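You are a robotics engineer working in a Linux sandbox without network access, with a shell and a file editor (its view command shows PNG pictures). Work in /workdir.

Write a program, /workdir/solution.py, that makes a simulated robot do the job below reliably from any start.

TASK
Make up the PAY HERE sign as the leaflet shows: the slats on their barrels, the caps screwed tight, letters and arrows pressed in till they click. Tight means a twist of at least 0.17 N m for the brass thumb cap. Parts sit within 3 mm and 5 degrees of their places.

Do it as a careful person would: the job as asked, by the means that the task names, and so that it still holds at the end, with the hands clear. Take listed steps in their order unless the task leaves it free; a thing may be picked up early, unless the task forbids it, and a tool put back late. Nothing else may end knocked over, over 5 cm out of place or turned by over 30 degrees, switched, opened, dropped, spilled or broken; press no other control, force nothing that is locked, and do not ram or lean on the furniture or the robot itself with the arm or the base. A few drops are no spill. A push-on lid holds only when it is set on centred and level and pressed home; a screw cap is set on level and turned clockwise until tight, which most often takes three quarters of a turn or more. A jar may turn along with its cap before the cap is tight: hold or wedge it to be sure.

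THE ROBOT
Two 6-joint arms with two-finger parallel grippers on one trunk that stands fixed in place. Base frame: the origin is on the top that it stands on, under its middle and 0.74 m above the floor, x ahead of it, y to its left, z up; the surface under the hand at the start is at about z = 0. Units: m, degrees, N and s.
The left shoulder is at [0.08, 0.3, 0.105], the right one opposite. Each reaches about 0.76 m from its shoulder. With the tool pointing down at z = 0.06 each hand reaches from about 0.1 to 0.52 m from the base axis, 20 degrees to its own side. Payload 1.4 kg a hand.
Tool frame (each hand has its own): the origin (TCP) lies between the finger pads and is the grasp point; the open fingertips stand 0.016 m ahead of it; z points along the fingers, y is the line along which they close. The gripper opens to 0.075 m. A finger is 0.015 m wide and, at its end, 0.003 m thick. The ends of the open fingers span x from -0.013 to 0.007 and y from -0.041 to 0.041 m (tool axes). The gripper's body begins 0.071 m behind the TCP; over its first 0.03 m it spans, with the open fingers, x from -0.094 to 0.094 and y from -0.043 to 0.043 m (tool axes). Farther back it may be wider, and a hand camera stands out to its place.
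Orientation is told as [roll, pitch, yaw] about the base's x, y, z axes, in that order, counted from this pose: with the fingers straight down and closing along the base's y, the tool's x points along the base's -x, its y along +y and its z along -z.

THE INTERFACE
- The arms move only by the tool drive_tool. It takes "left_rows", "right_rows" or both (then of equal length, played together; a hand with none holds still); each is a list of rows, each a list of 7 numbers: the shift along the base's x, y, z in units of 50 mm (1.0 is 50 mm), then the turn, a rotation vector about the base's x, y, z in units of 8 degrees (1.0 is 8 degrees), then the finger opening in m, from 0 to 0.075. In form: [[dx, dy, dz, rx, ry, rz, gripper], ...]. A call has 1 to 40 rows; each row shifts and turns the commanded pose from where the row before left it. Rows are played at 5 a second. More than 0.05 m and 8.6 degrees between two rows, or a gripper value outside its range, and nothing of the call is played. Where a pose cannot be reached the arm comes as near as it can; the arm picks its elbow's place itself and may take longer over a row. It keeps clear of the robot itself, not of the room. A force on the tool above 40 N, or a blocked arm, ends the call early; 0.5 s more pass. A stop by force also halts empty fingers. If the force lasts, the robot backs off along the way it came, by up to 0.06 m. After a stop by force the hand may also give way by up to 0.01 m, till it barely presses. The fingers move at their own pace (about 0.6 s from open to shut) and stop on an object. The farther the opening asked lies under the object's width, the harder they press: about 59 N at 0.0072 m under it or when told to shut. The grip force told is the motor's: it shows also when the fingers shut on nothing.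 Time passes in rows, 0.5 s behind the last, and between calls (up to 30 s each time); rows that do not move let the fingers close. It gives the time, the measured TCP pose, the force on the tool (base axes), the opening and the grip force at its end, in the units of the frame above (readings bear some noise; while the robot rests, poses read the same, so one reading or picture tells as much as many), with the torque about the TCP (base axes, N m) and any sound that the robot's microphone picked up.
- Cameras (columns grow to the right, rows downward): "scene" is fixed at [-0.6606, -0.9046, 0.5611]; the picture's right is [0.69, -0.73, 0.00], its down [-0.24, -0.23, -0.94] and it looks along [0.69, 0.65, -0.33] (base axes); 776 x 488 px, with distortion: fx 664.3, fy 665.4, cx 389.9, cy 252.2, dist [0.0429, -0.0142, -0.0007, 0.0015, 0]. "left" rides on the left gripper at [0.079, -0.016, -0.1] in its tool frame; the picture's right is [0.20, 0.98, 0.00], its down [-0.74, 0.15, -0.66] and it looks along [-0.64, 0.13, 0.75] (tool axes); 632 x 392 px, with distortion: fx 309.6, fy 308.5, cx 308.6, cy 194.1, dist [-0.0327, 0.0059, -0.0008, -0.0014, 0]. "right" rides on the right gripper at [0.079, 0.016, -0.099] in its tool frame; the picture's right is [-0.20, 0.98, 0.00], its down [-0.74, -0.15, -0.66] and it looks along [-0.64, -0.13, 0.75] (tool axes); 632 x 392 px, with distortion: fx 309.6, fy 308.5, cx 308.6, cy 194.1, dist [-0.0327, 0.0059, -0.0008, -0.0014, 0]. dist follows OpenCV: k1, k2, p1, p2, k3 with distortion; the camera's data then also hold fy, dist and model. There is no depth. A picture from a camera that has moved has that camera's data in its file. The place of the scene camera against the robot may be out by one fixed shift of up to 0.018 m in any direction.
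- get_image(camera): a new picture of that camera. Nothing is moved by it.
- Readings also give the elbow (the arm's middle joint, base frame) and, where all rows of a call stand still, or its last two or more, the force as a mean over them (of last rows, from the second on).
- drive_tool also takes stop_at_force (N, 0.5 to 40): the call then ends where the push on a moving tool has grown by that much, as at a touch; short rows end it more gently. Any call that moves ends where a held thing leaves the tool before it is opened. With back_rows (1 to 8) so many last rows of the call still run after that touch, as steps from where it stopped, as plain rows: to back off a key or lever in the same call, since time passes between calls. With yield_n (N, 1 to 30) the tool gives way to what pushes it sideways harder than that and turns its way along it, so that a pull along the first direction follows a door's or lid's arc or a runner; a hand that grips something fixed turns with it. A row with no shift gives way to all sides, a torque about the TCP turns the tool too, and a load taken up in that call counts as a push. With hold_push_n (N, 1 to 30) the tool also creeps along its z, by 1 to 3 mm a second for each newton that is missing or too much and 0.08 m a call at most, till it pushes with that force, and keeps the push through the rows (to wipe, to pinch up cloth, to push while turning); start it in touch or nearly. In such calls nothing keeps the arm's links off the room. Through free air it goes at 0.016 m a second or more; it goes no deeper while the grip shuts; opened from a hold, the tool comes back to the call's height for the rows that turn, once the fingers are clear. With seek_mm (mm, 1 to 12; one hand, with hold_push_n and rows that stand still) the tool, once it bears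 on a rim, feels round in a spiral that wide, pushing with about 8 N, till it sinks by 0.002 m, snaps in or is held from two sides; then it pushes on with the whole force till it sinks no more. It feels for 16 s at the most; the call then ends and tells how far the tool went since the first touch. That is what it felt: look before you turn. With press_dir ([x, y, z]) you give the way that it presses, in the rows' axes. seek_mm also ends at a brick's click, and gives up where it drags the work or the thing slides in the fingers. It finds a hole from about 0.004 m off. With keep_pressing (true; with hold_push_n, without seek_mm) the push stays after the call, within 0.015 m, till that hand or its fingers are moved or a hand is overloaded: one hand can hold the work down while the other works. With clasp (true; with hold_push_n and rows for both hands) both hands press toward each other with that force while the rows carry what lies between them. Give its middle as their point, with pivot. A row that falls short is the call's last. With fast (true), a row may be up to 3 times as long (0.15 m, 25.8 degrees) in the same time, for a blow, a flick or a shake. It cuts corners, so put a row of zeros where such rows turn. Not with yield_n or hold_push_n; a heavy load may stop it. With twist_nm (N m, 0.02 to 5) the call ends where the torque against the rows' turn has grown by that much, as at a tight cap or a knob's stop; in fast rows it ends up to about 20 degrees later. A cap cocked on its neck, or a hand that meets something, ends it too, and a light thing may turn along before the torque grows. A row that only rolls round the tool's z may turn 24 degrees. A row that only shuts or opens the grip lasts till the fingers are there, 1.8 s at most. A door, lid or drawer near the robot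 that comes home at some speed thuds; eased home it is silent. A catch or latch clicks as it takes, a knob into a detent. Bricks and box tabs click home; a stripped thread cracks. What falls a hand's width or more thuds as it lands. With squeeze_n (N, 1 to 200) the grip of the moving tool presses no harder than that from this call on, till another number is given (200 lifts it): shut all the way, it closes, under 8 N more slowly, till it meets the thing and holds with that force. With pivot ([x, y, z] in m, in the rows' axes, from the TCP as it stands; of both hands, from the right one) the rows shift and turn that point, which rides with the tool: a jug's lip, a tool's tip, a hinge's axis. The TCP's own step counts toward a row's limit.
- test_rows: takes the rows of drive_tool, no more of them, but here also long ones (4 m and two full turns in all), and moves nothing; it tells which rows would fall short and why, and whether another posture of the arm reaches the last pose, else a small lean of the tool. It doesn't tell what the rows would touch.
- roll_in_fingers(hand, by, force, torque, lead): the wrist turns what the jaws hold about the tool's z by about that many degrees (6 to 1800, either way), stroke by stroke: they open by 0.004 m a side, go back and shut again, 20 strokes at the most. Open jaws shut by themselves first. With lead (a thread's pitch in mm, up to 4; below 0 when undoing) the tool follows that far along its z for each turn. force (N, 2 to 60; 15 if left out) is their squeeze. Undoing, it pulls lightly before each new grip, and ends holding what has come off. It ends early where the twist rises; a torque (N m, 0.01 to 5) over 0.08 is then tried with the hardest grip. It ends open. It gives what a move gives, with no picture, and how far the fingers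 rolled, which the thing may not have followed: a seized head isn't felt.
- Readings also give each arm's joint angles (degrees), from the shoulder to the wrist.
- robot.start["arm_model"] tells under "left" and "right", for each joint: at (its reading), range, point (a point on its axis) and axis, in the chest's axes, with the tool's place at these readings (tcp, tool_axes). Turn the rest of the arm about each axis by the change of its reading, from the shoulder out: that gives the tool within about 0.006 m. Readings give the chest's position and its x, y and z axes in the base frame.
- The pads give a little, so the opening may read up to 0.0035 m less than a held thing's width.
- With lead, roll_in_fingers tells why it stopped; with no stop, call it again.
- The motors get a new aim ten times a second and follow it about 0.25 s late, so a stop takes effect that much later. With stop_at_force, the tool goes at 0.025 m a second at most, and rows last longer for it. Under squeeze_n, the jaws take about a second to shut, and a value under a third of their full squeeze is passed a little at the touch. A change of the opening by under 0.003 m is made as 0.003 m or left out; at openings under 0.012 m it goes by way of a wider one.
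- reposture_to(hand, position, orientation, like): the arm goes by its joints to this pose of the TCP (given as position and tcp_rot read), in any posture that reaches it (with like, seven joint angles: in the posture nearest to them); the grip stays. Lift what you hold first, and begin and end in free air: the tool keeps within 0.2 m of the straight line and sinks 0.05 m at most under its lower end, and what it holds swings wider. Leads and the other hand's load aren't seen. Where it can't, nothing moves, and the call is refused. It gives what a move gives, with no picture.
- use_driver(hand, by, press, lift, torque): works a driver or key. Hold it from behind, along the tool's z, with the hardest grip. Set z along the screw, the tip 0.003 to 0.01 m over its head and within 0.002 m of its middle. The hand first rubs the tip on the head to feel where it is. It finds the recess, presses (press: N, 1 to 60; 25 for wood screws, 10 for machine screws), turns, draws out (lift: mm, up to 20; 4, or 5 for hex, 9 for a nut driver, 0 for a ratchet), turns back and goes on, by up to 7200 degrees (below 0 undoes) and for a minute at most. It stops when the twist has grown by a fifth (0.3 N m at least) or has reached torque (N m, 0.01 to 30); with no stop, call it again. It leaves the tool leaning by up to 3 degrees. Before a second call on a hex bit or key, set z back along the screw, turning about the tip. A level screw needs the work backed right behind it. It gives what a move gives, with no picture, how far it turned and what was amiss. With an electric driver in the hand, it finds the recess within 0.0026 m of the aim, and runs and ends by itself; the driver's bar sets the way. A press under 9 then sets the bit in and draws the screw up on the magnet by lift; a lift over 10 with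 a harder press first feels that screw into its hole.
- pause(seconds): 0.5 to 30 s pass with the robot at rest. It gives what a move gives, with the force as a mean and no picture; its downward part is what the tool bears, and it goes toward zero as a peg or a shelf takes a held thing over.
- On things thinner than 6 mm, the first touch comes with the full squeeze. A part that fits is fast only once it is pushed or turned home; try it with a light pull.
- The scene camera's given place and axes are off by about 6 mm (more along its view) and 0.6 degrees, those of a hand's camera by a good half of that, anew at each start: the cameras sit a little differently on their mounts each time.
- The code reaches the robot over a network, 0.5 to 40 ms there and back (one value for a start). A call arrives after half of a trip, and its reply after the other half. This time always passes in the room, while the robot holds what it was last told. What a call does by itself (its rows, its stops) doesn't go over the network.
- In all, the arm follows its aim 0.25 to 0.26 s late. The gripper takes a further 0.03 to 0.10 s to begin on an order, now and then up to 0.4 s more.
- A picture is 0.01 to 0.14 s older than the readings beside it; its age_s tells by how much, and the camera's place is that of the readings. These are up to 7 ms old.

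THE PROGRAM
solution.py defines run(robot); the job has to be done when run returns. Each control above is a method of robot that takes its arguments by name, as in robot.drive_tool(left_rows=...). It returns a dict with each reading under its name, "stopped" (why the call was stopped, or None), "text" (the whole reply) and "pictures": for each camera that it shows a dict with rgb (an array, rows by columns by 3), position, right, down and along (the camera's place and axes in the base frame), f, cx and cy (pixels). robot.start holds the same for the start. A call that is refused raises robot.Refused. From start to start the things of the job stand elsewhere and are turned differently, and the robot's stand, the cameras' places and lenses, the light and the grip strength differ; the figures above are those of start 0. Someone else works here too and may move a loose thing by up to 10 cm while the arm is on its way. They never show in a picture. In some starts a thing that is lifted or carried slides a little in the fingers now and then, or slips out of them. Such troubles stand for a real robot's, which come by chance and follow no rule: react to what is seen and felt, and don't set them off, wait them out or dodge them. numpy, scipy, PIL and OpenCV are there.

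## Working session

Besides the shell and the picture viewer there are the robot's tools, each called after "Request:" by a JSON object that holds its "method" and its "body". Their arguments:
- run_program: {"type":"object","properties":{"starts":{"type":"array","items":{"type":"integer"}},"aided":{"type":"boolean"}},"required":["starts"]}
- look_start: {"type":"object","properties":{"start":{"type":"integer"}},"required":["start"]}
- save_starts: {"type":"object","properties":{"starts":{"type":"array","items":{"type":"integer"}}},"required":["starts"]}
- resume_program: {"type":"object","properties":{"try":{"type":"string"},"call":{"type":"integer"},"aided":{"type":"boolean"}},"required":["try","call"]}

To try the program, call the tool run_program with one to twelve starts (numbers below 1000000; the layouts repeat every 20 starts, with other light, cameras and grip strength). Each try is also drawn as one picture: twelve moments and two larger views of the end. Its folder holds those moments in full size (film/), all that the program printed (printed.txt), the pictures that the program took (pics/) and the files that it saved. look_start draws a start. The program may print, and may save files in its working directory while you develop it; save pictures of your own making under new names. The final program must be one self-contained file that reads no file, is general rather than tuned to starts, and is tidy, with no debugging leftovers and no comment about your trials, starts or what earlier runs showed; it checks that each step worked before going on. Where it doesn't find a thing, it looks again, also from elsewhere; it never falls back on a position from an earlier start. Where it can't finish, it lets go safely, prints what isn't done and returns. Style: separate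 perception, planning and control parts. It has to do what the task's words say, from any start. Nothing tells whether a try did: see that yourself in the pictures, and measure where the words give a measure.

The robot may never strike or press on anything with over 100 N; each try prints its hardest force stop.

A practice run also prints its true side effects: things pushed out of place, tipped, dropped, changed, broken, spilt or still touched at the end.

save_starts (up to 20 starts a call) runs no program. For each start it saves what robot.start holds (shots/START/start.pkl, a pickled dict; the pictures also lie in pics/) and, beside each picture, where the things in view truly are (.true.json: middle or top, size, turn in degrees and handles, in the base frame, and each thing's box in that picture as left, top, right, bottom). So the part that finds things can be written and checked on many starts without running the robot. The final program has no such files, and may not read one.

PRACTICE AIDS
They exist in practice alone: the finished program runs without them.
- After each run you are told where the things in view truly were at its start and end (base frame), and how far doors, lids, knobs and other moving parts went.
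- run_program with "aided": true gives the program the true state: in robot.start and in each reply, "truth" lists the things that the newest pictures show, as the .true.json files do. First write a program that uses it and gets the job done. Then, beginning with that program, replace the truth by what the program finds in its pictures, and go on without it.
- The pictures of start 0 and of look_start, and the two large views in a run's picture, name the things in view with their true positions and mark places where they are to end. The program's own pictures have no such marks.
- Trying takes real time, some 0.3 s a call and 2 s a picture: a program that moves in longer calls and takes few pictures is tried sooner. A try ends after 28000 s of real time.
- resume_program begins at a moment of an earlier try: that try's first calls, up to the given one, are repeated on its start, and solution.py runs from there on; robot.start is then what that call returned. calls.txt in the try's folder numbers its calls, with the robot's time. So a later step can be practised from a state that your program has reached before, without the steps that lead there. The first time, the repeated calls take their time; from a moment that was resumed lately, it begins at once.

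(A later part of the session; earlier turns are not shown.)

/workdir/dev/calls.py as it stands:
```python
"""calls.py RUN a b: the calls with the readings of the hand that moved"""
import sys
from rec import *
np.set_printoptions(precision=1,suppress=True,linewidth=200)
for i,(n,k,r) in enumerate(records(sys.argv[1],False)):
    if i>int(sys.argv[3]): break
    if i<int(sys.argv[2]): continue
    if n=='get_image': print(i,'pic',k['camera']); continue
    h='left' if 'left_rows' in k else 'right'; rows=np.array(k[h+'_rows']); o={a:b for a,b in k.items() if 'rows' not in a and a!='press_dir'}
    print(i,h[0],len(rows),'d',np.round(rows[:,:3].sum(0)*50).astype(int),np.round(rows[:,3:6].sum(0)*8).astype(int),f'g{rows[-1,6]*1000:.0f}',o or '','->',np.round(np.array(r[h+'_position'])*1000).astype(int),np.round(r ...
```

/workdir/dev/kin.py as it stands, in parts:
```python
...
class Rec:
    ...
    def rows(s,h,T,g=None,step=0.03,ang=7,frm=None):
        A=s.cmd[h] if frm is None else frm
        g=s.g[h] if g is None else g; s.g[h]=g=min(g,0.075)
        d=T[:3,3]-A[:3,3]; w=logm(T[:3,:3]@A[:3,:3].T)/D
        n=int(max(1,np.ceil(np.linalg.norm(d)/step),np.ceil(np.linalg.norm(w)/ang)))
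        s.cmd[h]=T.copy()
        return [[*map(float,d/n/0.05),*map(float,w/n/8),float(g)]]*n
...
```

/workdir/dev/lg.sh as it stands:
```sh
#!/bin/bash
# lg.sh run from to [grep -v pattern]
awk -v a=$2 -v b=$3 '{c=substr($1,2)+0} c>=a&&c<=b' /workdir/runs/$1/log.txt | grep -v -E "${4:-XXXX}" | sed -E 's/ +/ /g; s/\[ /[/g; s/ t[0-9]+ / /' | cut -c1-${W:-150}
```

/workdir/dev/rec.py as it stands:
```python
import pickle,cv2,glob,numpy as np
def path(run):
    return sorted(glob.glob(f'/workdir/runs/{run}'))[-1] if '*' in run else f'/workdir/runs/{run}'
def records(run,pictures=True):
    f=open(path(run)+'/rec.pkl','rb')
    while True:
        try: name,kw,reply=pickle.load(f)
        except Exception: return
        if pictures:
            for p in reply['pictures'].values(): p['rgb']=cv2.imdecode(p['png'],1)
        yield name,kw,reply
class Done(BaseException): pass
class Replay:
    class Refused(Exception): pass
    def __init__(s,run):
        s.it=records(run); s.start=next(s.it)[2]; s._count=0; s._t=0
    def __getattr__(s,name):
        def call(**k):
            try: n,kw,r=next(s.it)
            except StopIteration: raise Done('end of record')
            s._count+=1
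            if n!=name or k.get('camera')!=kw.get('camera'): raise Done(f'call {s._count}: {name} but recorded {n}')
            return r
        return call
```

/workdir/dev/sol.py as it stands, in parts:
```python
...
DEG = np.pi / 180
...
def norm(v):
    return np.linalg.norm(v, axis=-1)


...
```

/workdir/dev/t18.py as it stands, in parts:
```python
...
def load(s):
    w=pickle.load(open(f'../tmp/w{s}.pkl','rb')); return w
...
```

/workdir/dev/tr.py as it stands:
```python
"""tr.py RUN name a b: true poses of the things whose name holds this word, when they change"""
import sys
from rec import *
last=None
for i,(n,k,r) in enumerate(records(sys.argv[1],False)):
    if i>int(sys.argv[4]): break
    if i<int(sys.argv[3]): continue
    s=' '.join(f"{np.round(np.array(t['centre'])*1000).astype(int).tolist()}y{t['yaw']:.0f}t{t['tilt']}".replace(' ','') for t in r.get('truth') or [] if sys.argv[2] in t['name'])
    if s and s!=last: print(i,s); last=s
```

View /workdir/tmp/a.png

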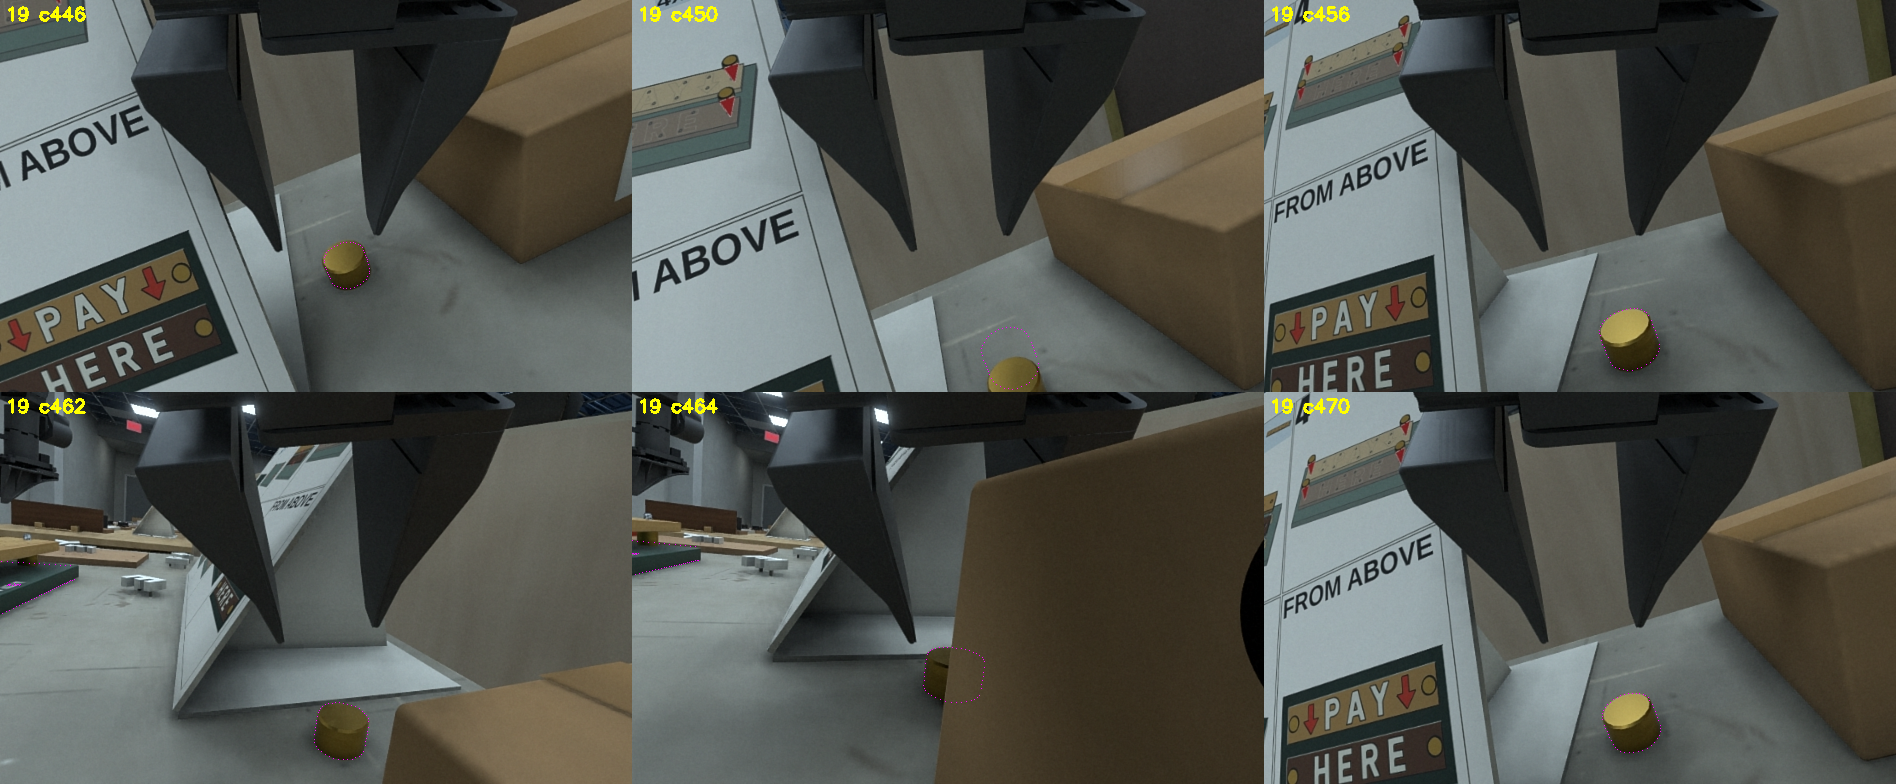

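```bash
cd /workdir/dev && python3 calls.py 014_start19 443 476 | grep -v pic; python3 - <<'E'
from rec import *
for i,(n,k,r) in enumerate(records('014_start19',False)):
    if i in (445,449,455,461,469): print(i,r['right_joint angles'], r['text'][:200].replace('\n',' | ') if i==445 else '')
    if i>470: break
E
```

```text
443 l 7 d [-1  1 36] [0 0 1] g39  -> [278  94 100] [ 2  2 14] w38.6 gf0 F [ 0  0 -1]  
444 l 14 d [-113  356    5] [-3  1 41] g39  -> [166 451 108] [ 0  4 55] w38.6 gf0 F [ 1  0 -1]  
445 r 16 d [435 152 -28] [  2 -32  51] g37  -> [ 599 -298   78] [ 17 -23  -6] w38.6 gf0 F [-7  1 -2]  
447 r 1 d [0 0 0] [0 0 0] g51  -> [ 598 -297   80] [ 17 -22  -6] w50.7 gf0 F [-3  0  0]  
448 r 4 d [0 0 0] [0 0 0] g51  -> [ 597 -298   69] [ 17 -21  -6] w50.7 gf0 F [10 -1  1]  
449 r 5 d [16 -3 13] [ -1 -14  -4] g37  -> [ 618 -301  101] [ 19 -38 -11] w36.7 gf0 F [2 1 2]  
451 r 1 d [0 0 0] [0 0 0] g49  -> [ 616 -301   96] [ 19 -37 -10] w48.8 gf0 F [ 1 -1 -1]  
452 r 8 d [-13   0  45] [0 0 0] g49  -> [ 602 -300  132] [ 19 -36 -11] w48.8 gf0 F [ 1  0 -1]  
453 r 25 d [-217  -19   58] [-85  49 117] g10  -> [ 385 -319  194] [ 16  31 135] w9.4 gf0 F [1 0 0]  
455 r 23 d [ 226   16 -114] [  88  -35 -100] g37  -> [ 611 -303   82] [ 17 -41   9] w37.1 gf0 F [-6  2 -1]  
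457 r 1 d [0 0 0] [0 0 0] g49  -> [ 611 -304   84] [ 17 -41   9] w49.1 gf0 F [-2  1  0]  
458 r 7 d [ 0  0 45] [0 0 0] g49  -> [ 610 -304  127] [ 17 -41   9] w49.1 gf0 F [-3  1  0]  
459 r 15 d [-265   32   61] [ 41  66 -66] g10  -> [ 345 -272  186] [ 20  29 -70] w10.1 gf0 F [-2  0 -1]  
461 r 23 d [ 253  -33 -107] [-41 -99 121] g37  -> [ 597 -306   81] [-21 -38  90] w37.1 gf0 F [-4  1 -1]  
463 r 4 d [ 16   1 -32] [2 0 1] g37  -> [ 614 -304   48] [-22 -39  91] w37.1 gf0 F [ 0 -1  0]  
465 r 1 d [0 0 0] [0 0 0] g49  -> [ 614 -304   48] [-22 -39  91] w49.1 gf0 F [-4  1 -2]  
466 r 8 d [-13  -1  45] [0 0 0] g49  -> [ 602 -303   89] [-22 -39  90] w49.1 gf0 F [ 2 -1  0]  
467 r 23 d [-256   32   99] [  39  101 -120] g10  -> [ 347 -272  190] [ 20  29 -70] w10.1 gf0 F [ 1 -1  1]  
469 r 15 d [ 261  -30 -110] [-40 -66  65] g37  -> [ 605 -302   83] [ 19 -40   8] w37.1 gf0 F [-4  0 -2]  
471 r 4 d [  4   1 -33] [ 0 -1  0] g37  -> [ 611 -301   51] [ 18 -42   8] w37.1 gf0 F [ 1 -1  0]  
473 r 2 d [-2  0 -4] [ 0 -1  0] g37  -> [ 607 -300   39] [ 18 -42   8] w37.1 gf0 F [ 7 -2  0]  
474 r 2 d [ 2 -1  8] [ 0 -1  0] g37  -> [ 609 -302   47] [ 18 -43   8] w37.1 gf0 F [1 0 0]  
475 r 4 d [  0  -1 -16] [0 0 0] g37  -> [ 610 -302   38] [ 18 -44   8] w37.1 gf0 F [1 0 0]  
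476 r 2 d [-2  0 -7] [0 1 0] g37  -> [ 608 -302   30] [ 18 -42   8] w37.1 gf0 F [-1  1  0]  
445 [-4.9, 57.3, 0.0, 32.1, 67.7, 73.3, 1.2] t: 809.9 | left_position: [0.1656, 0.4509, 0.1078] | left_tcp_rot: [0.0, 4.5, 54.8] | left_ft_force: [0.6, 0.1, 0.0] | left_moment: [0.0, 0.03, 0.02] | left_width: 0.0386 | left_grasp_force: 0.1 | left_joint angles
449 [-5.0, 40.6, 0.0, 62.1, 38.4, 74.5, 4.6] 
455 [-7.3, 42.3, 0.0, 63.4, 38.7, 62.8, -13.7] 
461 [-7.7, 43.2, 0.0, 60.1, 55.1, 52.6, -82.4] 
469 [-7.5, 41.3, 0.0, 65.2, 38.3, 61.9, -13.0] 
```

```bash
cd /workdir/dev && W=150 ./lg.sh 014_start19 626 712 'in_fingers|route|track' | head -70
```

```text
c627 measured A (1.0, 1.0, 1) [-6.5 -3.8 0.4 -0.2 0. 0.3]
c627 PLAN A [178.1 139.9 17. ] slot 12 right cost 0.42 final tilt 0.00 w 44.00 
c630 measured A (1.0, 1.0, 7) [0.4 -0.2 1.2 -0.3 -0.9 0.1]
c632 measured A (1.0, 1.0, 1) [0.8 -0.2 0.5 -0.2 -0.1 -0.1]
c638 SETBACK something is in the way
c640 PLAN A [177.8 140.8 18.9] slot 12 right cost 7.40 final tilt 0.00 w 44.00 
c642 measured A (1.0, 1.0, 0) [0.8 0.3 0.1 0. -0.3 0.2]
c644 measured A (1.0, 1.0, 0) [-0.1 -0.1 -0.4 -0.2 -0.1 -0. ]
c649 SETBACK something is in the way
c651 PLAN A [177.1 140.9 18.9] slot 12 left cost 9.44 STAGED tilt 0.00 w 44.00 
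c654 measured A (1.0, 1.0, 0) [-0.8 0.6 -0.1 0.2 0.3 0. ]
c656 measured A (1.0, 1.0, 0) [-0.2 -0.1 -0.1 0.2 0.3 -0.1]
c663 at grasp [-0.2 -1.2 -2. -0. -0.2 -0.1] F [-2.7 3.9 6.4]
c664 gripped 42.50 of 44.00 [-0.9 -4.1 -2.4 0.8 -0.4 0.6] F [-1. -0.7 6.5]
c666 feel A [0.8 0.2 0. 0.2 -0.2 1.5] w 42.50
c666 set down at [190. 120. 20. 0. 0. 150.]
c668 feel A [-0. -0. -0. 0.1 -0.4 0.3] w 42.50
c671 down [-0.4 0.1 -0.7 -0.2 0.1 0.2] F [0. 0.4 2.9]
c674 measured A (0.99, 1.0, 8) [-7.1 -3.6 1.3 -0.5 -0.5 1.7]
c674 PLAN A [198.3 119.3 17.7] slot 12 right cost 1.10 final tilt 0.00 w 44.00 
c677 measured A (1.0, 1.0, 2) [0.2 -0.1 0.7 0.3 -0.5 -0.5]
c679 measured A (1.0, 1.0, 0) [0.3 -0.5 0.1 -0.2 -0. 0.1]
c685 at grasp [-0. 0.3 -0.2 -0.1 -0. -0.1] F [1.4 0.6 1.4]
c686 gripped 42.90 of 44.00 [2. 2.3 -2.8 -0.7 0.5 -0.1] F [-0.6 0.8 1.6]
c688 feel A [-1.3 -0.2 1.6 0.2 -0.4 0.2] w 42.90
c690 feel A [-0. -0.1 0. -0.2 -0. 0.1] w 42.90
c690 hover [-1. 1.5 11.5 -1.1 0.7 0.4]
c694 feel A [0.1 0.1 -0.2 -0.2 0.2 -0.1] w 42.90
c694 hover [-0.2 -0.2 -0.7 -0.4 -0.3 0.4]
c695 sunk? [0.2 0.2 1.4 0.6 0.5 0.1] [1.5 1.1] F [-2.9 -2.1 1.7]
c696 sunk? [1.2 0.1 1.5 1.1 0.3 -0. ] [1.7 1.1] F [-3.3 -3.2 -0.3]
c697 sunk? [-0.1 -1.3 1.7 0.7 0.5 0.2] [1.8 1.4] F [2.9 1.8 3. ]
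c698 sunk? [0.2 -1.2 1.5 0.9 0.7 0.1] [1.7 1.1] F [-4.1 -3.6 0.8]
c700 feel A [-0.2 -0.1 0.3 0.3 -0.2 0.3] w 42.90
c700 hover [-1.9 0.1 6.3 1.2 1. -0.1]
c704 feel A [0.1 0.1 -0.1 -0.3 0. -0.2] w 42.90
c704 hover [0.3 0.8 -0.5 -0.3 0. 0.1]
c705 sunk? [1.3 -0.1 -5.3 -0.4 -0.2 -0.1] [-5.4 -5.1] F [0.4 0.5 0.3]
c706 pressed 18 [2.2 0. -0.6 2.1 1. 0. ] F [-1.4 1.5 14.5] False
c707 pressed 28 [2. -0.2 -3.3 3.2 1.7 0.3] F [-2.5 0.4 26.4] False
c708 SAID heard: snap
c709 feel A [-0.5 0. -0.3 -0.7 0.1 1.1] w 42.50
c709 pulled [0.7 -0.1 1.6 0. -0.5 -0.5] F [-4.2 -0.7 19. ]
c710 SAID stopped in row 1 (right hand): the force on the tool passed its limit at 40 N (the readings are from after the stop); the commanded pose is 
c711 PLAN Y [289.1 449.4 18.3] slot 13 left cost 8.64 final tilt 20.00 w 44.00 
```

```bash
cd /workdir/dev && python3 calls.py 014_start19 628 650 | grep -v pic | cut -c1-140; python3 tr.py 014_start19 "A" 600 712 | head
```

```text
628 l 12 d [-10 303  45] [-1  0 84] g58  -> [165 449 105] [ 0  5 55] w57.7 gf0 F [2 1 1]  
629 r 25 d [  8 598 -25] [ 5 10 26] g58  -> [173 147  86] [ -1  17 -30] w57.7 gf0 F [-1 -2  0]  
631 r 4 d [  1   1 -31] [0 1 0] g58  -> [173 149  56] [ -2  18 -30] w57.7 gf0 F [0 0 0]  
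633 r 2 d [ 1 -1 -3] [0 0 0] g58  -> [174 147  51] [ -2  18 -30] w57.7 gf0 F [0 0 0]  
634 r 2 d [1 1 2] [0 0 0] g58  -> [174 148  51] [ -2  18 -30] w57.7 gf0 F [0 2 0]  
635 r 2 d [0 0 2] [0 0 0] g58  -> [174 148  52] [ -2  18 -30] w57.7 gf0 F [0 0 0]  
636 r 4 d [  0   0 -15] [0 0 0] g58  -> [175 150  42] [ -1  18 -30] w57.7 gf0 F [0 0 0]  
637 r 2 d [-1 -1 -5] [0 0 0] g58  -> [174 150  40] [ -1  18 -30] w57.7 gf0 F [1 2 2]  
638 r 2 d [-1 -1 -3] [-1  0  0] g58  -> [174 150  40] [ -1  18 -30] w57.7 gf0 F [ 0 -1  3]  
639 r 1 d [0 0 0] [0 0 0] g70  -> [174 148  40] [ -1  18 -30] w69.8 gf0 F [-2 -3  2]  
640 r 8 d [ 2 -1 51] [0 0 0] g70  -> [174 146  81] [ -2  18 -31] w69.8 gf0 F [-1 -1 -1]  
641 r 2 d [1 1 6] [1 0 0] g58  -> [175 147  87] [ -2  18 -30] w57.7 gf0 F [1 1 0]  
643 r 4 d [ -1   1 -31] [0 0 0] g58  -> [174 148  58] [ -1  18 -30] w57.7 gf0 F [0 1 1]  
645 r 2 d [-1  0 -6] [0 0 0] g58  -> [173 149  54] [ -1  18 -30] w57.7 gf0 F [1 0 0]  
646 r 2 d [ 0 -1 -2] [0 0 0] g58  -> [173 148  51] [ -1  18 -30] w57.7 gf0 F [1 1 0]  
647 r 2 d [0 0 2] [0 0 0] g58  -> [173 148  50] [ -2  18 -30] w57.7 gf0 F [1 2 0]  
648 r 4 d [  0   1 -14] [0 0 0] g58  -> [172 150  41] [ -1  18 -30] w57.7 gf0 F [0 0 0]  
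649 r 2 d [ 0 -1 -4] [0 0 0] g58  -> [172 150  41] [ -1  18 -30] w57.7 gf0 F [1 2 3]  
650 r 1 d [0 0 0] [0 0 0] g70  -> [171 146  41] [ -2  18 -30] w69.4 gf0 F [ 0 -1  3]  
```

```bash
cd /workdir && cat build.py dev/tail_rec.py dev/tail_log.py dev/snap.py dev/ed.py; ls runs/014_start19; cat tmp/s1.txt tmp/s2.txt
```

```text
import glob,sys,re
src=''.join(open(f).read() for f in sorted(glob.glob('/workdir/src/[0-9]*.py')))
open('/workdir/dev/sol.py','w').write(src+open('/workdir/dev/tail_rec.py').read()+open('/workdir/dev/tail_log.py').read())
if len(sys.argv)>1 and sys.argv[1]=='final':
    open('/workdir/solution.py','w').write(''.join(l for l in src.splitlines(True) if not l.rstrip().endswith('#D')).rstrip()+'\n')

import pickle as _pickle
class _Recorder:
    def __init__(self, robot):
        self._robot, self.start, self.Refused = robot, robot.start, robot.Refused
        self._file = open('rec.pkl', 'wb'); self._count = 0; self._t = 0
        self._save('start', {}, robot.start)
    def _save(self, name, kwargs, reply):
        slim = dict(reply)
        slim['pictures'] = {c: {**{k: v for k, v in p.items() if k != 'rgb'},
                                'png': cv2.imencode('.png', np.ascontiguousarray(p['rgb']), [cv2.IMWRITE_PNG_COMPRESSION, 1])[1]}
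                            for c, p in (reply.get('pictures') or {}).items()}
        _pickle.dump((name, kwargs, slim), self._file); self._file.flush()
    def __getattr__(self, name):
        def call(**kwargs):
            reply = getattr(self._robot, name)(**kwargs)
            self._count += 1; self._t = reply.get('t', getattr(self, '_t', 0))
            self._save(name, kwargs, reply)
            return reply
        return call

np.set_printoptions(precision=1, suppress=True, linewidth=200)
_LOG = {'file': None, 'robot': None}
def said(r):
    keep=[l for l in r['text'].splitlines() if not l.startswith(('t:','left_','right_','chest','stops so','left joints','right joints','truth'))]
    return ' | '.join(keep)+(' STOP '+str(r['stopped']) if r['stopped'] else '')
def log(*a):
    r = _LOG['robot']
    print(f'c{getattr(r, "_count", 0)} t{getattr(r, "_t", 0):.0f}', *[f'{x:.2f}' if isinstance(x, float) else x for x in a], file=_LOG['file'], flush=True)
def mm(T):
    if T is None: return None
    v = difference(np.eye(4), T) if np.ndim(T) == 2 else np.asarray(T)
    return np.r_[v[:3] * 1000, v[3:] / DEG]
def log_fit(view, kind, X):
    if _LOG.get('fits'):
        import pickle
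        pickle.dump((getattr(_LOG['robot'], '_count', 0), kind, X), _LOG['fits']); _LOG['fits'].flush()
def begin(robot):
    robot = _Recorder(robot); _LOG.update(file=open('log.txt', 'w'), robot=robot, fits=open('fits.pkl', 'wb')); cv2.setNumThreads(1)
    return robot
def checkpoint(worker, name):
    log('STEP', name)
"""snap.py NNN starts: replays the tries with the program that made them and saves what the tracker was given"""
import sys,pickle,copy,importlib.util,time
from rec import *
spec=importlib.util.spec_from_file_location('sol',f'/workdir/tmp/sol_{sys.argv[1]}.py'); sol=importlib.util.module_from_spec(spec); sys.modules['sol']=sol; spec.loader.exec_module(sol)
cv2.setNumThreads(1)
for s in eval(sys.argv[2]):
    run=f'{sys.argv[1]}_start{s}'; R=Replay(run); sol._LOG.update(file=open('/dev/null','w'),robot=R); M=sol.SignMaker(R); w=M.world; E=[]; t=time.time()
    def state(): return dict(loose=[(p.kind,p.pose,p.quality) for p in w.loose],slots=[(s.done,s.offset) for s in w.slots],astray=set(w.astray),poses=dict(w.estimator.poses))
    take,add,setout=w.take_in,w.add,w.set_out
    def take2(v,held=()):
        E.append(('view',R._count,v.lag,v.opening,held,state(),M.hold and M.hold.part.kind)); take(v,held)
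    def add2(p):
        if p.kind in sol.SLATS: E.append(('put',R._count,p.kind,sol.inv(w.estimator.poses['plate'])@p.pose))
        add(p)
    def set2(views):
        setout(views); E.append(('start',R._count,copy.deepcopy(w.estimator.__dict__),w.fixed,w.white))
    w.take_in,w.add,w.set_out=take2,add2,set2
    for name in ('screw','press_home','lower'):
        def wrap(f):
            def g(): E.append(('work',R._count)); return f()
            return g
        setattr(M,name,wrap(getattr(M,name)))
    try: M.make_sign(); end='end'
    except BaseException as e: end=repr(e)[:80]
    pickle.dump(E,open(f'/workdir/tmp/snap_{run}.pkl','wb')); print(run,R._count,end,f'{time.time()-t:.0f}s',flush=True)
def sub(f,a,b,n=1):
    f='/workdir/src/'+f if not f.startswith('/') else f
    s=open(f).read(); assert s.count(a)>=1,(f,a); assert n!=1 or s.count(a)==1,(f,a,s.count(a)); open(f,'w').write(s.replace(a,b))
def between(f,a,b,new):
    f='/workdir/src/'+f; s=open(f).read(); i=s.index(a); j=s.index(b,i) if b else len(s); open(f,'w').write(s[:i]+new+s[j:])
calls.txt
film
film.png
fits.pkl
log.txt
pics
printed.txt
rec.pkl
solution.py
014_start13 760 end 128s
```

```bash
cd /workdir/dev && W=150 ./lg.sh 014_start15 805 875 'in_fingers|track|feel|hover' | head -50; python3 calls.py 014_start15 809 856 | grep -v pic | cut -c1-130
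```

```text
c805 sunk? [0.5 1.1 -1.7 0.2 -0.3 0.1] [-1.7 -1.8] F [1.6 -1.7 3.1]
c806 sunk? [-0.7 0.8 -2.2 0.9 -0.2 0.4] [-1.9 -2.3] F [0.5 -0.3 0.8]
c807 sunk? [-1.3 0.9 -4.2 0.8 0.5 0.3] [-4. -4.3] F [1.1 -0.7 0.1]
c808 SAID heard: snap
c808 pressed 18 [0.1 0.5 -2.9 1.6 -1.1 0. ] F [3.7 -0.5 17.2] True
c810 PLAN A [588.4 482.3 18.4] slot 12 left cost 23.76 STAGED tilt 30.00 w 36.70 ROUGH
c812 measured A (0.96, 1.0, 0) [-2.3 1.4 0.3 -0.4 0.8 0.2]
c814 measured A (0.91, 1.0, 2) [-2.4 -0.7 0.6 0.1 0.5 0.2]
c815 SETBACK something is in the way
c817 PLAN A [590.5 486.7 18.1] slot 12 left cost 40.64 STAGED tilt 38.00 w 36.70 ROUGH
c819 measured A (1.0, 1.0, 0) [0.6 -0.7 0.3 0. -0.5 -0.3]
c821 measured A (0.92, 1.0, 0) [0.2 0. -0.2 -0.2 0.2 0.2]
c823 SETBACK something is in the way
c825 PLAN A [589.6 486.2 18.4] slot 12 left cost 45.80 STAGED tilt 0.00 w 44.00 ROUGH
c827 measured A (0.62, 1.0, 2) [0.4 1.3 0.5 -0.8 2.1 0.2]
c829 measured A (0.52, 1.0, 2) [-0.2 -0.3 0.4 -2.5 1.8 -1.4]
c829 SETBACK the A is not where it was
c831 SEARCH {'A'} left [0. 22. 78. 83. 35. 110.] doubt 410.89
c832 SAID stopped in row 13 (left hand): the held thing left the tool; the commanded pose is now the measured one STOP stopped in row 13 (left hand): 
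c832 SETBACK the part slipped out of the fingers
c834 SEARCH {'A'} left [0. 22. 78. 83. 35. 110.] doubt 410.89
c836 PLAN A [589.2 486.7 18.3] slot 12 left cost 47.68 STAGED tilt 38.00 w 36.70 ROUGH
c836 route left spare -0.44
c838 measured A (0.97, 1.0, 1) [0. 0.9 0.4 0.3 0.7 -0.7]
c840 measured A (0.95, 1.0, 0) [0.5 0.3 -0.2 -0.1 -0.1 -0. ]
c847 at grasp [0.6 -0.3 0.5 -0. 0.3 0.1] F [-1.1 -0.3 -0.5]
c848 gripped 36.60 of 36.70 [0.1 0.1 1. -0.2 0.2 0.1] F [-1.7 -0.4 -0.5]
c850 set down at [390. 180. 20. 0. 0. 150.]
c850 route left spare -0.45
c855 SETBACK something is in the way
c856 set down at [390. 160. 20. 0. 0. 150.]
c856 route left spare -0.34
c861 down [0.7 0.4 -0.9 -0. -0. -0.1] F [0.9 1.3 0.4]
c864 measured A (0.76, 1.0, 13) [6.1 -9.4 1.7 -0.8 1.8 1.3]
c864 PLAN A [389.1 171.1 20.7] slot 12 left cost 5.19 final tilt 10.00 w 44.00 
c864 route left spare -0.27
c866 measured A (1.0, 1.0, 8) [-2.3 4.2 -1.3 0.2 -2.7 -1.8]
c867 SAID the left forearm leant on something, up to 12 N | stopped in row 4 (left hand): the arm was blocked; the commanded pose is now the measured 
c868 measured A (1.0, 1.0, 2) [-0.5 -0.3 -0.8 0.5 0.4 -0.3]
c869 SAID the left forearm leant on something, up to 5 N
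c870 SAID the left forearm leant on something, up to 15 N
c871 SAID the left forearm leant on something, up to 4 N
c871 SETBACK something is in the way
c873 SAID the left forearm leant on something, up to 4 N
c873 PLAN A [389.1 166.4 18.3] slot 12 left cost 10.89 STAGED tilt 0.00 w 36.70 ROUGH
c875 measured A (1.0, 1.0, 1) [0.6 -0.4 -0.3 0.4 0.4 -0.1]
809 l 1 d [0 0 0] [0 0 0] g26  -> [312  93  65] [-1 -2 -1] w26.0 gf0 F [-1  1 15]  
810 l 6 d [ 0  0 35] [0 0 0] g26  -> [309  97  73] [ 1  0 -1] w26.0 gf0 F [-2  2  0]  
811 l 20 d [255 388  -3] [  1 -31   3] g49  -> [564 488  72] [  0 -32   0] w49.0 gf0 F [-5 -3 -1]  
813 l 4 d [  2  -4 -34] [0 1 0] g49  -> [566 482  39] [  0 -32  -1] w49.0 gf0 F [-2 -1  0]  
815 l 2 d [ 0  5 -5] [1 0 0] g49  -> [567 484  39] [  0 -32   0] w48.7 gf0 F [-1 -1  2]  
816 l 1 d [0 0 0] [0 0 0] g61  -> [568 482  38] [  0 -32  -1] w60.8 gf0 F [ 0 -2  5]  
817 l 9 d [ 3 -9 52] [0 0 0] g61  -> [569 478  84] [  1 -31  -1] w60.8 gf0 F [-2  0 -1]  
818 l 5 d [ -4  10 -16] [ 0 -9  1] g49  -> [564 488  68] [  1 -40   0] w48.7 gf0 F [-2 -2  0]  
820 l 4 d [  0   0 -31] [0 0 0] g49  -> [566 488  40] [  0 -40   0] w48.7 gf0 F [0 0 1]  
822 l 2 d [-2  0 -6] [0 0 0] g49  -> [567 486  37] [  0 -40  -1] w48.7 gf0 F [-1  0  0]  
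823 l 2 d [-3  1 -3] [0 1 0] g49  -> [566 487  37] [  0 -40  -1] w48.7 gf0 F [-4 -5  2]  
824 l 1 d [0 0 0] [0 0 0] g61  -> [566 484  36] [  0 -39   0] w60.5 gf0 F [ 1 -1  2]  
825 l 8 d [ 4 -5 49] [0 1 0] g61  -> [566 484  70] [ -1 -37   0] w60.8 gf0 F [ 1  0 -1]  
826 l 17 d [ 16  -8 -25] [ 20   7 -89] g59  -> [581 477  53] [ 17 -14 -94] w60.8 gf0 F [5 3 2]  
828 l 2 d [  2  -2 -11] [2 1 0] g59  -> [581 478  43] [ 16 -12 -93] w60.8 gf0 F [-8 -3 -2]  
830 l 1 d [0 0 0] [0 0 0] g73  -> [580 480  41] [ 15 -12 -93] w72.8 gf0 F [-5 -1  0]  
831 l 4 d [ 0  0 22] [0 0 0] g73  -> [582 476  64] [ 16 -12 -94] w72.8 gf0 F [-2  0  0]  
832 l 14 d [-146  -47  115] [ 46  25 -19] g10  -> [434 433 169] [ -14   27 -111] w9.6 gf0 F [1 1 0]  stopped in row 13 (left hand)
833 l 1 d [0 0 0] [0 0 0] g22  -> [434 433 169] [ -14   27 -111] w21.4 gf0 F [0 1 0]  
834 l 7 d [ 0  0 45] [ 2 -6  0] g22  -> [433 432 212] [  -9   30 -108] w21.4 gf0 F [ 0  0 -1]  
835 l 2 d [  3  -3 -33] [ 3  6 -3] g10  -> [436 430 184] [ -16   32 -115] w9.0 gf0 F [-2  0 -1]  
837 l 22 d [ 127   58 -116] [-53 -67  98] g49  -> [561 487  66] [  0 -39   0] w49.0 gf0 F [1 1 0]  
839 l 3 d [  3   1 -29] [ 0 -1  0] g49  -> [567 488  41] [  1 -40   0] w49.0 gf0 F [2 1 2]  
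841 l 2 d [-2 -1 -6] [0 0 0] g49  -> [563 488  32] [  0 -39   0] w49.0 gf0 F [0 0 1]  
842 l 2 d [ 1 -1  2] [0 0 0] g49  -> [564 486  33] [  0 -39   0] w49.0 gf0 F [-1  0 -1]  
843 l 2 d [ 1 -1  1] [0 0 0] g49  -> [565 487  35] [  0 -39   0] w49.0 gf0 F [-1 -1 -1]  
844 l 4 d [  0  -1 -17] [0 0 0] g49  -> [565 485  21] [  0 -40   0] w49.0 gf0 F [0 0 0]  
845 l 2 d [ 0  1 -2] [0 0 0] g49  -> [565 485  19] [  0 -39  -1] w49.0 gf0 F [0 0 1]  
846 l 2 d [ 0  0 -1] [0 0 0] g49  -> [565 485  17] [  0 -39   0] w49.0 gf0 F [2 1 0]  
847 l 2 d [0 1 1] [0 0 0] g49  -> [564 486  18] [  0 -39   0] w49.0 gf0 F [-1  0  0]  
848 l 1 d [0 0 0] [0 0 0] g0  -> [565 486  18] [  1 -39   0] w36.6 gf59 F [-2  0  0]  
849 l 4 d [ 0  0 22] [0 0 0] g0  -> [563 485  31] [  0 -38   0] w36.6 gf59 F [-1  0 -1]  
851 l 23 d [-167 -285   14] [ -18    2 -102] g0  -> [410 207  59] [   6  -35 -103] w36.6 gf59 F [0 3 3]  
853 l 7 d [-13 -10 -32] [ 0  5 -8] g0  -> [418 198  53] [   7  -38 -108] w36.9 gf59 F [ 5  6 14]  
854 l 4 d [-22  -1 -26] [ 2  5 -4] g0  -> [412 183  47] [   6  -39 -112] w37.2 gf58 F [ 7  7 24]  
855 l 3 d [-15  15 -20] [4 4 0] g0  -> [411 182  42] [   6  -40 -111] w37.2 gf59 F [ 7  5 31]  
856 l 13 d [ 28 -29  75] [0 0 0] g0  -> [377 174  53] [ -14  -34 -106] w36.3 gf59 F [-3  0  1]  
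```

```bash
cd /workdir/dev && cat t5.py mock.py | head -120; cat /workdir/tmp/s1.txt /workdir/tmp/s2.txt
```

```text
from util import *
import time,pickle,sol
sol._LOG['file']=open('/dev/null','w')
for s in eval(sys.argv[1]):
    V=[v for v in load_views(f'{"007" if s<10 else "011"}_start{s}')]; w=World(); t=time.time(); w.set_out(V); G=gauge(w,s); line=f'{s} {time.time()-t:.0f}s plate {yaw_of(w.estimator.poses["plate"])/DEG:.0f}'
    pickle.dump(w,open(f'../tmp/w{s}.pkl','wb'))
    for k,n in NEEDED.items():
        if k in SLATS: continue
        P=[p for p in w.loose if p.kind==k]; line+=f' | {k}'+(f' **{len(P)}/{n}**' if len(P)!=n else '')
        for p in P:
            T=G@p.pose; c=apply(T,(0,0,-HEIGHT[k]/2)); tr=[t for t in truth(s) if kind_of(t['name'])==k and norm(t['centre'][:2]-c[:2])<0.02]
            line+=f' {p.quality:.2f}'+((f'({norm(tr[0]["centre"]-c)*1000:.0f}'+(f',{wrap(yaw_of(T)-tr[0]["yaw"]*DEG)/DEG:.0f}°' if k in LETTERS else '')+(f',t{tilt_of(T)/DEG:.0f}/{tr[0]["tilt"]}' if k in LEAN else '')+')') if tr else (f'@{c[:2]}' if len(P)!=n else '(?)'))
    print(line,flush=True)
"""ideal robot, stubbed perception: catches slips in the control code and shows routes"""
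from util import *
import pickle,time,sol
class Mock:
    def __init__(s,start):
        s.start=start; s._count=0; s.r={k:v for k,v in start.items() if k!='pictures'}; s.T={}; s.t=0; s.turned=0
        for h in HANDS:
            a,b,c=np.array(start[h+'_tcp_rot'])*DEG; s.T[h]=pose(rz(c)@ry(b)@rx(a)@DOWN,start[h+'_position'])
    def drive_tool(s,**k):
        s._count+=1; h='left' if 'left_rows' in k else 'right'; rows=k[h+'_rows']; assert 1<=len(rows)<=40; s.t+=0.2*len(rows)+0.5
        for r in (rows[:2] if 'twist_nm' in k and s.turned>=5 else rows):
            assert norm(np.array(r[:3]))<=1.001 and norm(np.array(r[3:6]))<=1.07 and 0<=r[6]<=0.075
            s.T[h]=pose(turn(np.array(r[3:6])*8*DEG)@s.T[h][:3,:3],s.T[h][:3,3]+np.array(r[:3])*.05)
        r=dict(s.r,stopped=None,text='',t=s.t)
        r[h+'_position']=s.T[h][:3,3]; r[h+'_tcp_rot']=Rotation.from_matrix(s.T[h][:3,:3]@DOWN).as_euler('xyz',degrees=True); r[h+'_width']=max(rows[-1][6],s.width)
        r[h+'_moment']=[0,0,0.4 if s.turned>=6 else 0]
        s.r=dict(r)
        if 'hold_push_n' in k: r['heard']='snap'
        if 'twist_nm' in k:
            s.turned+=1
            if s.turned>=6: r['stopped']='torque'
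        return r
for n in eval(sys.argv[1]):
    run=f'{"007" if n<10 else "011"}_start{n}'; V=load_views(run); t0=time.time()
    R=Mock(next(records(run))[2]); R.width=0; sol._LOG.update(file=open(f'../tmp/mock{n}.txt','w'),robot=R); M=SignMaker(R)
    w=pickle.load(open(f'../tmp/w{n}.pkl','rb')); M.world=w; M.planner=Planner(w)
    for a in M.arms.values(): a.estimator=w.estimator; a.swing(mirrored(a.hand,PARKED))
    M.survey=lambda:None; sol.checkpoint=lambda *a:None
    def look():
        v=w.last_view[M.arm.hand]; v.camera=M.arm.pose@v.mount; R.t+=1.4; return v
    M.look=look; w.find_again=lambda v,p:True; sol.in_fingers=lambda v,k,a,b,f:(a,False)
    def spot(v): w.doubt*=1-0.85*clearness(v,v.camera,v.cover(grow=15))
    w.spot_parts=spot
    pinch=M.pinch
    def p2(part,slot,g): R.width=g.width; R.turned=0; pinch(part,slot,g)
    M.pinch=p2
    route=M.planner.route
    def r2(hand,a,b,opening,load=()):
        way=route(hand,a,b,opening,load); ob=Obstacles(w.heights()); pts=np.vstack([gripper_points(hand,round(opening,2)),*load]); Q=[a]+way
        q=np.vstack([np.linspace(x,y,40) for x,y in zip(Q,Q[1:])]); room=ob.room(apply(w.estimator.tool(hand,q,0),pts),ob.TIGHT); br=body_room(hand,q,opening,load)
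        if room.min()<0.002 or br.min()<min(0.002,br[0],br[-1])-0.001:
            print('  route',n,hand,f'room {room.min()*1000:.0f} at {room.argmin()}/{len(q)} body {br.min()*1000:.0f} at {br.argmin()}',[np.round(x/DEG).astype(int).tolist() for x in Q])
        return way
    M.planner.route=r2
    try: M.make_sign(); M.withdraw()
    except Exception: import traceback; print(traceback.format_exc()[-300:])
    L=open(f'../tmp/mock{n}.txt').read().splitlines()
    print(n,f'cpu {time.time()-t0:.0f}s sim {R.t:.0f}s calls {R._count}','undone',[s.kind for s in w.slots if not s.done],'plans',sum('PLAN' in l for l in L),'search',sum('SEARCH' in l for l in L),[l for l in L if 'SETBACK' in l][:4],flush=True)
014_start13 760 end 128s
014_start19 1389 end 350s
```

```bash
cd /workdir/dev && cat moves.py; grep -n "yield\|def " rec.py | head -20
```

```text
"""moves.py NNN [starts]: things whose true place changed while no hand was near them"""
import sys,glob
from rec import *
runs=sorted(glob.glob(f'/workdir/runs/{sys.argv[1]}_start*'),key=lambda d:int(d.split('start')[-1]))
names=set()
for d in runs:
    s=d.split('start')[-1]
    if len(sys.argv)>2 and s not in sys.argv[2:]: continue
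    last={}; out=[]
    for i,(n,k,r) in enumerate(records(d.split('/')[-1],False)):
        tr=r.get('truth') or []
        by={}
        for t in tr: by.setdefault(t['name'],[]).append(t); names.add(t['name'])
        if 'left_position' in r: hands=np.array([r['left_position'],r['right_position']])
        for nm,ts in by.items():
            if nm in('brass barrel','brass thumb cap','red arrow','e-shaped letter'):
                continue
            c=np.array(ts[0]['centre'])
            if nm in last:
                j,o,yaw,near=last[nm]
                dy=(ts[0]['yaw']-yaw+180)%360-180
                if np.linalg.norm(c-o)>0.008 and not (('slat' in nm or 'letter' in nm) and min(near,np.linalg.norm(hands-c,axis=1).min())<0.05):
                    out.append(f"{nm[:7]}@{j}-{i}:{np.round((c-o)*1000).astype(int).tolist()}/{dy:.0f}".replace(' ',''))
            last[nm]=(i,c,ts[0]['yaw'],np.linalg.norm(hands-c,axis=1).min())
    print(s,len(out),' '.join(out[:9]))
if len(sys.argv)==2: print(names)
2:def path(run):
4:def records(run,pictures=True):
11:        yield name,kw,reply
15:    def __init__(s,run):
17:    def __getattr__(s,name):
18:        def call(**k):
```

```bash
cd /workdir/dev && cat > t12.py <<'E'
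"""t12.py NNN: caches the arm's calls of all tries"""
import sys,glob,pickle
from rec import *
from sol import rz,ry,rx,DEG,turn_vector,turn
out=[]
for d in sorted(glob.glob(f'/workdir/runs/{sys.argv[1]}_start*')):
    run=d.split('/')[-1]; last={}
    for i,(n,k,r) in enumerate(records(run,False)):
        if n=='start':
            for h in('left','right'): last[h]=r
        if n!='drive_tool': continue
        h='left' if 'left_rows' in k else 'right'; rows=np.array(k[h+'_rows']); p=last[h]; last[h]=r
        out.append(dict(run=run,i=i,h=h,n=len(rows),d=rows[:,:3].sum(0)*50,rot=rows[:,3:6].sum(0)*8,g=rows[-1,6],got=(np.array(r[h+'_position'])-p[h+'_position'])*1000,F=np.array(r[h+'_ft_force']),M=np.array(r[h+'_moment']),pos=np.array(r[h+'_position']),gf=r[h+'_grasp_force'],w=r[h+'_width'],opt=[x for x in k if 'rows' not in x],stopped=r['stopped'],q=r[h+'_joint angles'],heard=r.get('heard','')))
pickle.dump(out,open(f'/workdir/tmp/calls{sys.argv[1]}.pkl','wb')); print(len(out))
E
python3 t12.py 014; python3 - <<'E'
import pickle,numpy as np
np.set_printoptions(precision=2,suppress=True,linewidth=200)
C=pickle.load(open('/workdir/tmp/calls014.pkl','rb'))
# empty open hand, free air
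def free(c): return c['gf']<5 and not c['opt'] and not c['stopped'] and c['q'][3]>40 and np.abs(c['F']).max()<8
X=[];Y=[]
for a,b,c in zip(C,C[1:],C[2:]):
    if a['run']==c['run'] and a['h']==b['h']==c['h'] and all(map(free,(a,b,c))) and np.linalg.norm(c['d'])<8 and np.linalg.norm(c['d'])>0.5 and np.linalg.norm(b['d'])>0.5 and np.linalg.norm(c['rot'])<3:
        X.append(np.c_[c['d'],b['d']-b['got'],a['d']-a['got'],b['F'],np.ones(3)]); Y.append(c['got'])
X=np.array(X);Y=np.array(Y);print(len(X))
for k in range(3):
    co=np.linalg.lstsq(X[:,k],Y[:,k],rcond=None)[0]; print('xyz'[k],'d,res1,res2,F,1',co,'rms',np.std(Y[:,k]-X[:,k]@co).round(2),'plain',np.std(Y[:,k]-X[:,k,0]).round(2))
for lo,hi in((-8,-5),(-5,-3),(-3,-1.5),(1.5,3),(3,5),(5,8)):
    m=(X[:,2,0]>lo)&(X[:,2,0]<hi); print(lo,hi,m.sum(),np.percentile(Y[m,2]/X[m,2,0],[5,25,50,75,95]) if m.any() else '')
E
```

```text
6440
1272
x d,res1,res2,F,1 [ 0.89  0.11  0.01 -0.07 -0.1 ] rms 0.61 plain 0.62
y d,res1,res2,F,1 [ 0.9   0.12  0.06 -0.09 -0.06] rms 0.58 plain 0.6
z d,res1,res2,F,1 [ 0.95  0.07  0.11 -0.1  -0.36] rms 1.24 plain 1.27
-8 -5 66 [0.54 1.06 1.15 1.22 1.53]
-5 -3 192 [0.51 0.99 1.13 1.33 1.92]
-3 -1.5 146 [0.09 0.56 1.03 1.34 2.12]
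1.5 3 123 [0.04 0.3  0.59 1.1  1.73]
3 5 27 [0.31 0.49 0.76 1.17 1.45]
5 8 8 [0.92 0.98 0.99 1.01 1.43]
```

```bash
cd /workdir/dev && W=140 ./lg.sh 014_start11 156 192 'in_fingers|track|feel|hover' | head -30; python3 tr.py 014_start11 barrel 150 190 | tail -4;  echo; W=140 ./lg.sh 014_start12 798 850 'in_fingers|track|hover' | head -30; python3 tr.py 014_start12 "a-shaped" 790 850 | head -12; echo; W=140 ./lg.sh 014_start10 836 900 'in_fingers|track|hover|feel' | head -24
```

```text
c157 measured barrel (0.94, 0.59, 16) [-0.3 0.2 0.1 -0.4 0.8 -4.3]
c157 PLAN barrel [575.5 -105.5 20. ] slot 2 right cost 14.87 STAGED tilt 20.00 w 20.00 
c160 measured barrel (0.26, 1.0, 13) [9.2 1.5 -0.5 0.6 0.2 -17.5]
c160 SETBACK the barrel is not where it was
c162 PLAN barrel [594.4 -104.8 21.8] slot 2 right cost 16.85 STAGED tilt 10.00 w 20.00 ROUGH
c164 measured barrel (0.15, 1.0, 6) [-1.3 5.4 -0.1 -1. 0.6 -9. ]
c164 SETBACK the barrel is not where it was
c166 PLAN barrel [582.1 -104.4 20.4] slot 2 right cost 16.62 STAGED tilt 10.00 w 20.00 ROUGH
c168 measured barrel (0.98, 1.0, 42) [-0.4 3.1 1.1 0.5 -0.7 1.6]
c170 measured barrel (0.96, 0.9, 22) [-1.4 -5.5 0.8 1. 1.3 3.3]
c177 at grasp [-1. -2.5 -3.9 0.4 -0. -0.2] F [-7.2 -2.7 0.1]
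c177 SETBACK the fingers did not get round the barrel
c179 PLAN barrel [580.1 -106.6 22.2] slot 2 right cost 18.00 STAGED tilt 30.00 w 20.00 ROUGH
c181 measured barrel (0.98, 1.0, 19) [-3.4 1.1 -0.3 -1.5 -2.1 -13.1]
c183 measured barrel (0.83, 1.0, 9) [0.6 -0. -0.8 -0. 0.4 14.2]
c188 at grasp [0. -0.2 0.3 -0. 0.2 -0. ] F [-0.8 -0.2 0.7]
c189 gripped 19.10 of 20.00 [-1.3 0.4 0.5 -0.2 -0.3 0.1] F [1.8 0.2 1.5]
c191 set down at [430. 60. 20. 0. 0. 60.]
155 [277,14,28]y-76t0 [353,286,28]y25t0 [353,14,28]y53t0 [587,-105,10]y118t0
160 [277,14,28]y-76t0 [353,286,28]y25t0 [587,-105,10]y118t0
189 [277,14,28]y-76t0 [353,286,28]y25t0 [588,-105,11]y119t6
190 [277,14,28]y-76t0 [353,286,28]y25t0 [583,-106,22]y118t5

c798 sunk? [0.8 -0.2 -5.9 -0.1 -0.2 0.1] [-6. -5.9] F [-0.4 0.2 0.7]
c799 SAID heard: snap
c799 pressed 18 [0.8 0.1 -2.3 1. -1. 0. ] F [-0.6 -2.5 16.8] True
c801 PLAN A [350.1 763.1 18.4] slot 12 left cost 18.47 STAGED tilt 38.00 w 44.00 
c803 measured A (0.94, 1.0, 4) [-2.4 -6.8 1. -0.7 0.3 1.3]
c805 measured A (0.96, 1.0, 1) [0.8 -0.1 0.5 0.5 0.5 -1. ]
c811 at grasp [-0.1 -0.4 -0.1 0.1 0.1 0.2] F [-0.1 -0.3 -0.3]
c812 gripped 42.80 of 44.00 [0.4 -0.2 0.1 0.1 0.2 0.2] F [-1.1 -0.9 1. ]
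c814 feel A [0.4 0.3 -0.5 0.8 -0.1 0.5] w 42.80
c814 set down at [410. 280. 20. 0. 0. 120.]
c816 feel A [0.3 -0.1 -0.2 -0.1 0.2 -0.3] w 42.80
c819 down [-0.3 -0.2 -0.5 -0. -0. -0. ] F [0.4 0. 1.7]
c822 measured A (0.94, 1.0, 5) [-4.6 -3.6 1.3 0.3 0.3 -0.5]
c822 PLAN A [415.9 277.6 18.3] slot 12 left cost 11.23 STAGED tilt 0.00 w 44.00 ROUGH
c824 measured A (1.0, 1.0, 2) [-1.6 1.6 -0.5 -1.5 1.3 0.4]
c826 measured A (1.0, 1.0, 6) [0.6 0.4 -1.2 0.2 -0.8 -0.1]
c829 at grasp [0.5 -0.5 0.2 0.1 -0.2 0.1] F [2.4 -0.1 0. ]
c830 gripped 9.00 of 44.00 [0.2 0.1 0.8 -0.2 -0.3 0.3] F [-1.1 0.4 0.1]
c830 SETBACK the A is not in the fingers
c832 PLAN A [414.3 276. 16.5] slot 12 left cost 12.01 STAGED tilt 0.00 w 44.00 ROUGH
c834 measured A (0.16, 1.0, 4) [-2.7 1.3 0. -3.7 -3.8 1.5]
c834 SETBACK the A is not where it was
c836 PLAN A [425.9 265.3 18.2] slot 12 left cost 11.30 STAGED tilt 0.00 w 36.70 ROUGH
c838 measured A (1.0, 0.95, 4) [-0.3 -0.4 -0.9 1.1 1. -0.1]
c840 measured A (0.99, 1.0, 1) [-0.4 -0.7 0.5 0. 0.6 0.1]
c846 at grasp [0.1 -0.3 0.6 0.3 -0. 0.1] F [-1.1 0. 0.2]
c847 gripped 35.00 of 36.70 [0.1 -0.1 0.6 0.2 -0. 0.1] F [0.1 0. 1. ]
c849 feel A [-2.2 0.4 0.6 0.9 1.2 0.2] w 35.00
c849 set down at [410. 260. 20. -0. -0. -120.]
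790 [354,760,9]y-111t15
812 [355,759,9]y-111t15
813 [354,759,30]y-111t15
815 [416,281,31]y121t1
817 [417,278,17]y120t1
818 [417,278,14]y120t0
819 [417,278,10]y120t0
820 [421,275,9]y119t15
830 [430,260,10]y177t8
831 [431,260,9]y176t15
848 [431,260,26]y176t15
850 [417,256,36]y-120t1

c837 down [-0.3 -0.8 -0.7 -0.2 0.1 0.1] F [-0.3 -0.4 4. ]
c840 measured Y (0.5, 0.78, 4) [-4.6 2.3 0.3 5.1 -1. 0.4]
c840 SETBACK the Y is not where it was
c842 SEARCH {'Y'} left [-80. 4. 98. 80. 35. 110.] doubt 2682.92
c844 SEARCH {'Y'} left [-60. 22. 78. 83. 0. 55.] doubt 1490.33
c846 PLAN Y [216.9 38.2 18.1] slot 13 right cost 10.57 STAGED tilt 0.00 w 10.30 
c849 measured Y (1.0, 1.0, 2) [0.4 0.6 -0.6 0.5 -0.7 0.2]
c851 measured Y (0.95, 1.0, 0) [-0. -0.1 -0.3 -0.3 0.8 -0. ]
c855 at grasp [0. 0. 0. 0.3 0. 0. ] F [-0.3 -1. -0.2]
c856 gripped 9.00 of 10.30 [-0.2 0.6 -0. 0.1 -0.1 0. ] F [-0.5 0.6 0.3]
c858 set down at [210. 20. 20. 0. 0. 180.]
c862 down [1.3 -0.2 -1.2 -0.1 0.1 -0.2] F [0.6 1.9 3. ]
c865 measured Y (1.0, 1.0, 0) [-4.8 1.9 -0. -0.3 -1. 1.4]
c865 PLAN Y [213.3 18.3 17.1] slot 13 right cost 9.80 STAGED tilt 0.00 w 10.30 
c867 measured Y (1.0, 1.0, 1) [-0.1 1.7 -0.4 0.3 -0.4 -0.2]
c869 measured Y (1.0, 0.94, 2) [0.2 -0. -0.6 -0.1 0.7 -0.3]
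c876 at grasp [-0.4 -0.3 0.9 -0.1 -0. -0.2] F [-0.1 0.3 0.1]
c877 gripped 9.00 of 10.30 [-0.8 -0.1 0.5 -0.2 -0. -0.2] F [-0.2 -1.5 0.7]
c879 set down at [210. 20. 20. 0. 0. 180.]
c885 down [0.3 -0.3 -1.7 0. 0.1 0.1] F [0.2 1.1 1.7]
c888 measured Y (1.0, 1.0, 0) [-5.9 2.4 0.2 -0.3 -0.8 0.5]
c888 PLAN Y [215.4 18. 16.9] slot 13 right cost 9.81 STAGED tilt 0.00 w 10.30 
c890 measured Y (1.0, 1.0, 1) [0.2 0.4 -0.3 0.2 -0.5 -0.1]
c892 measured Y (0.98, 1.0, 1) [0.2 -0. -0.4 -0.1 0.6 -0.2]
```

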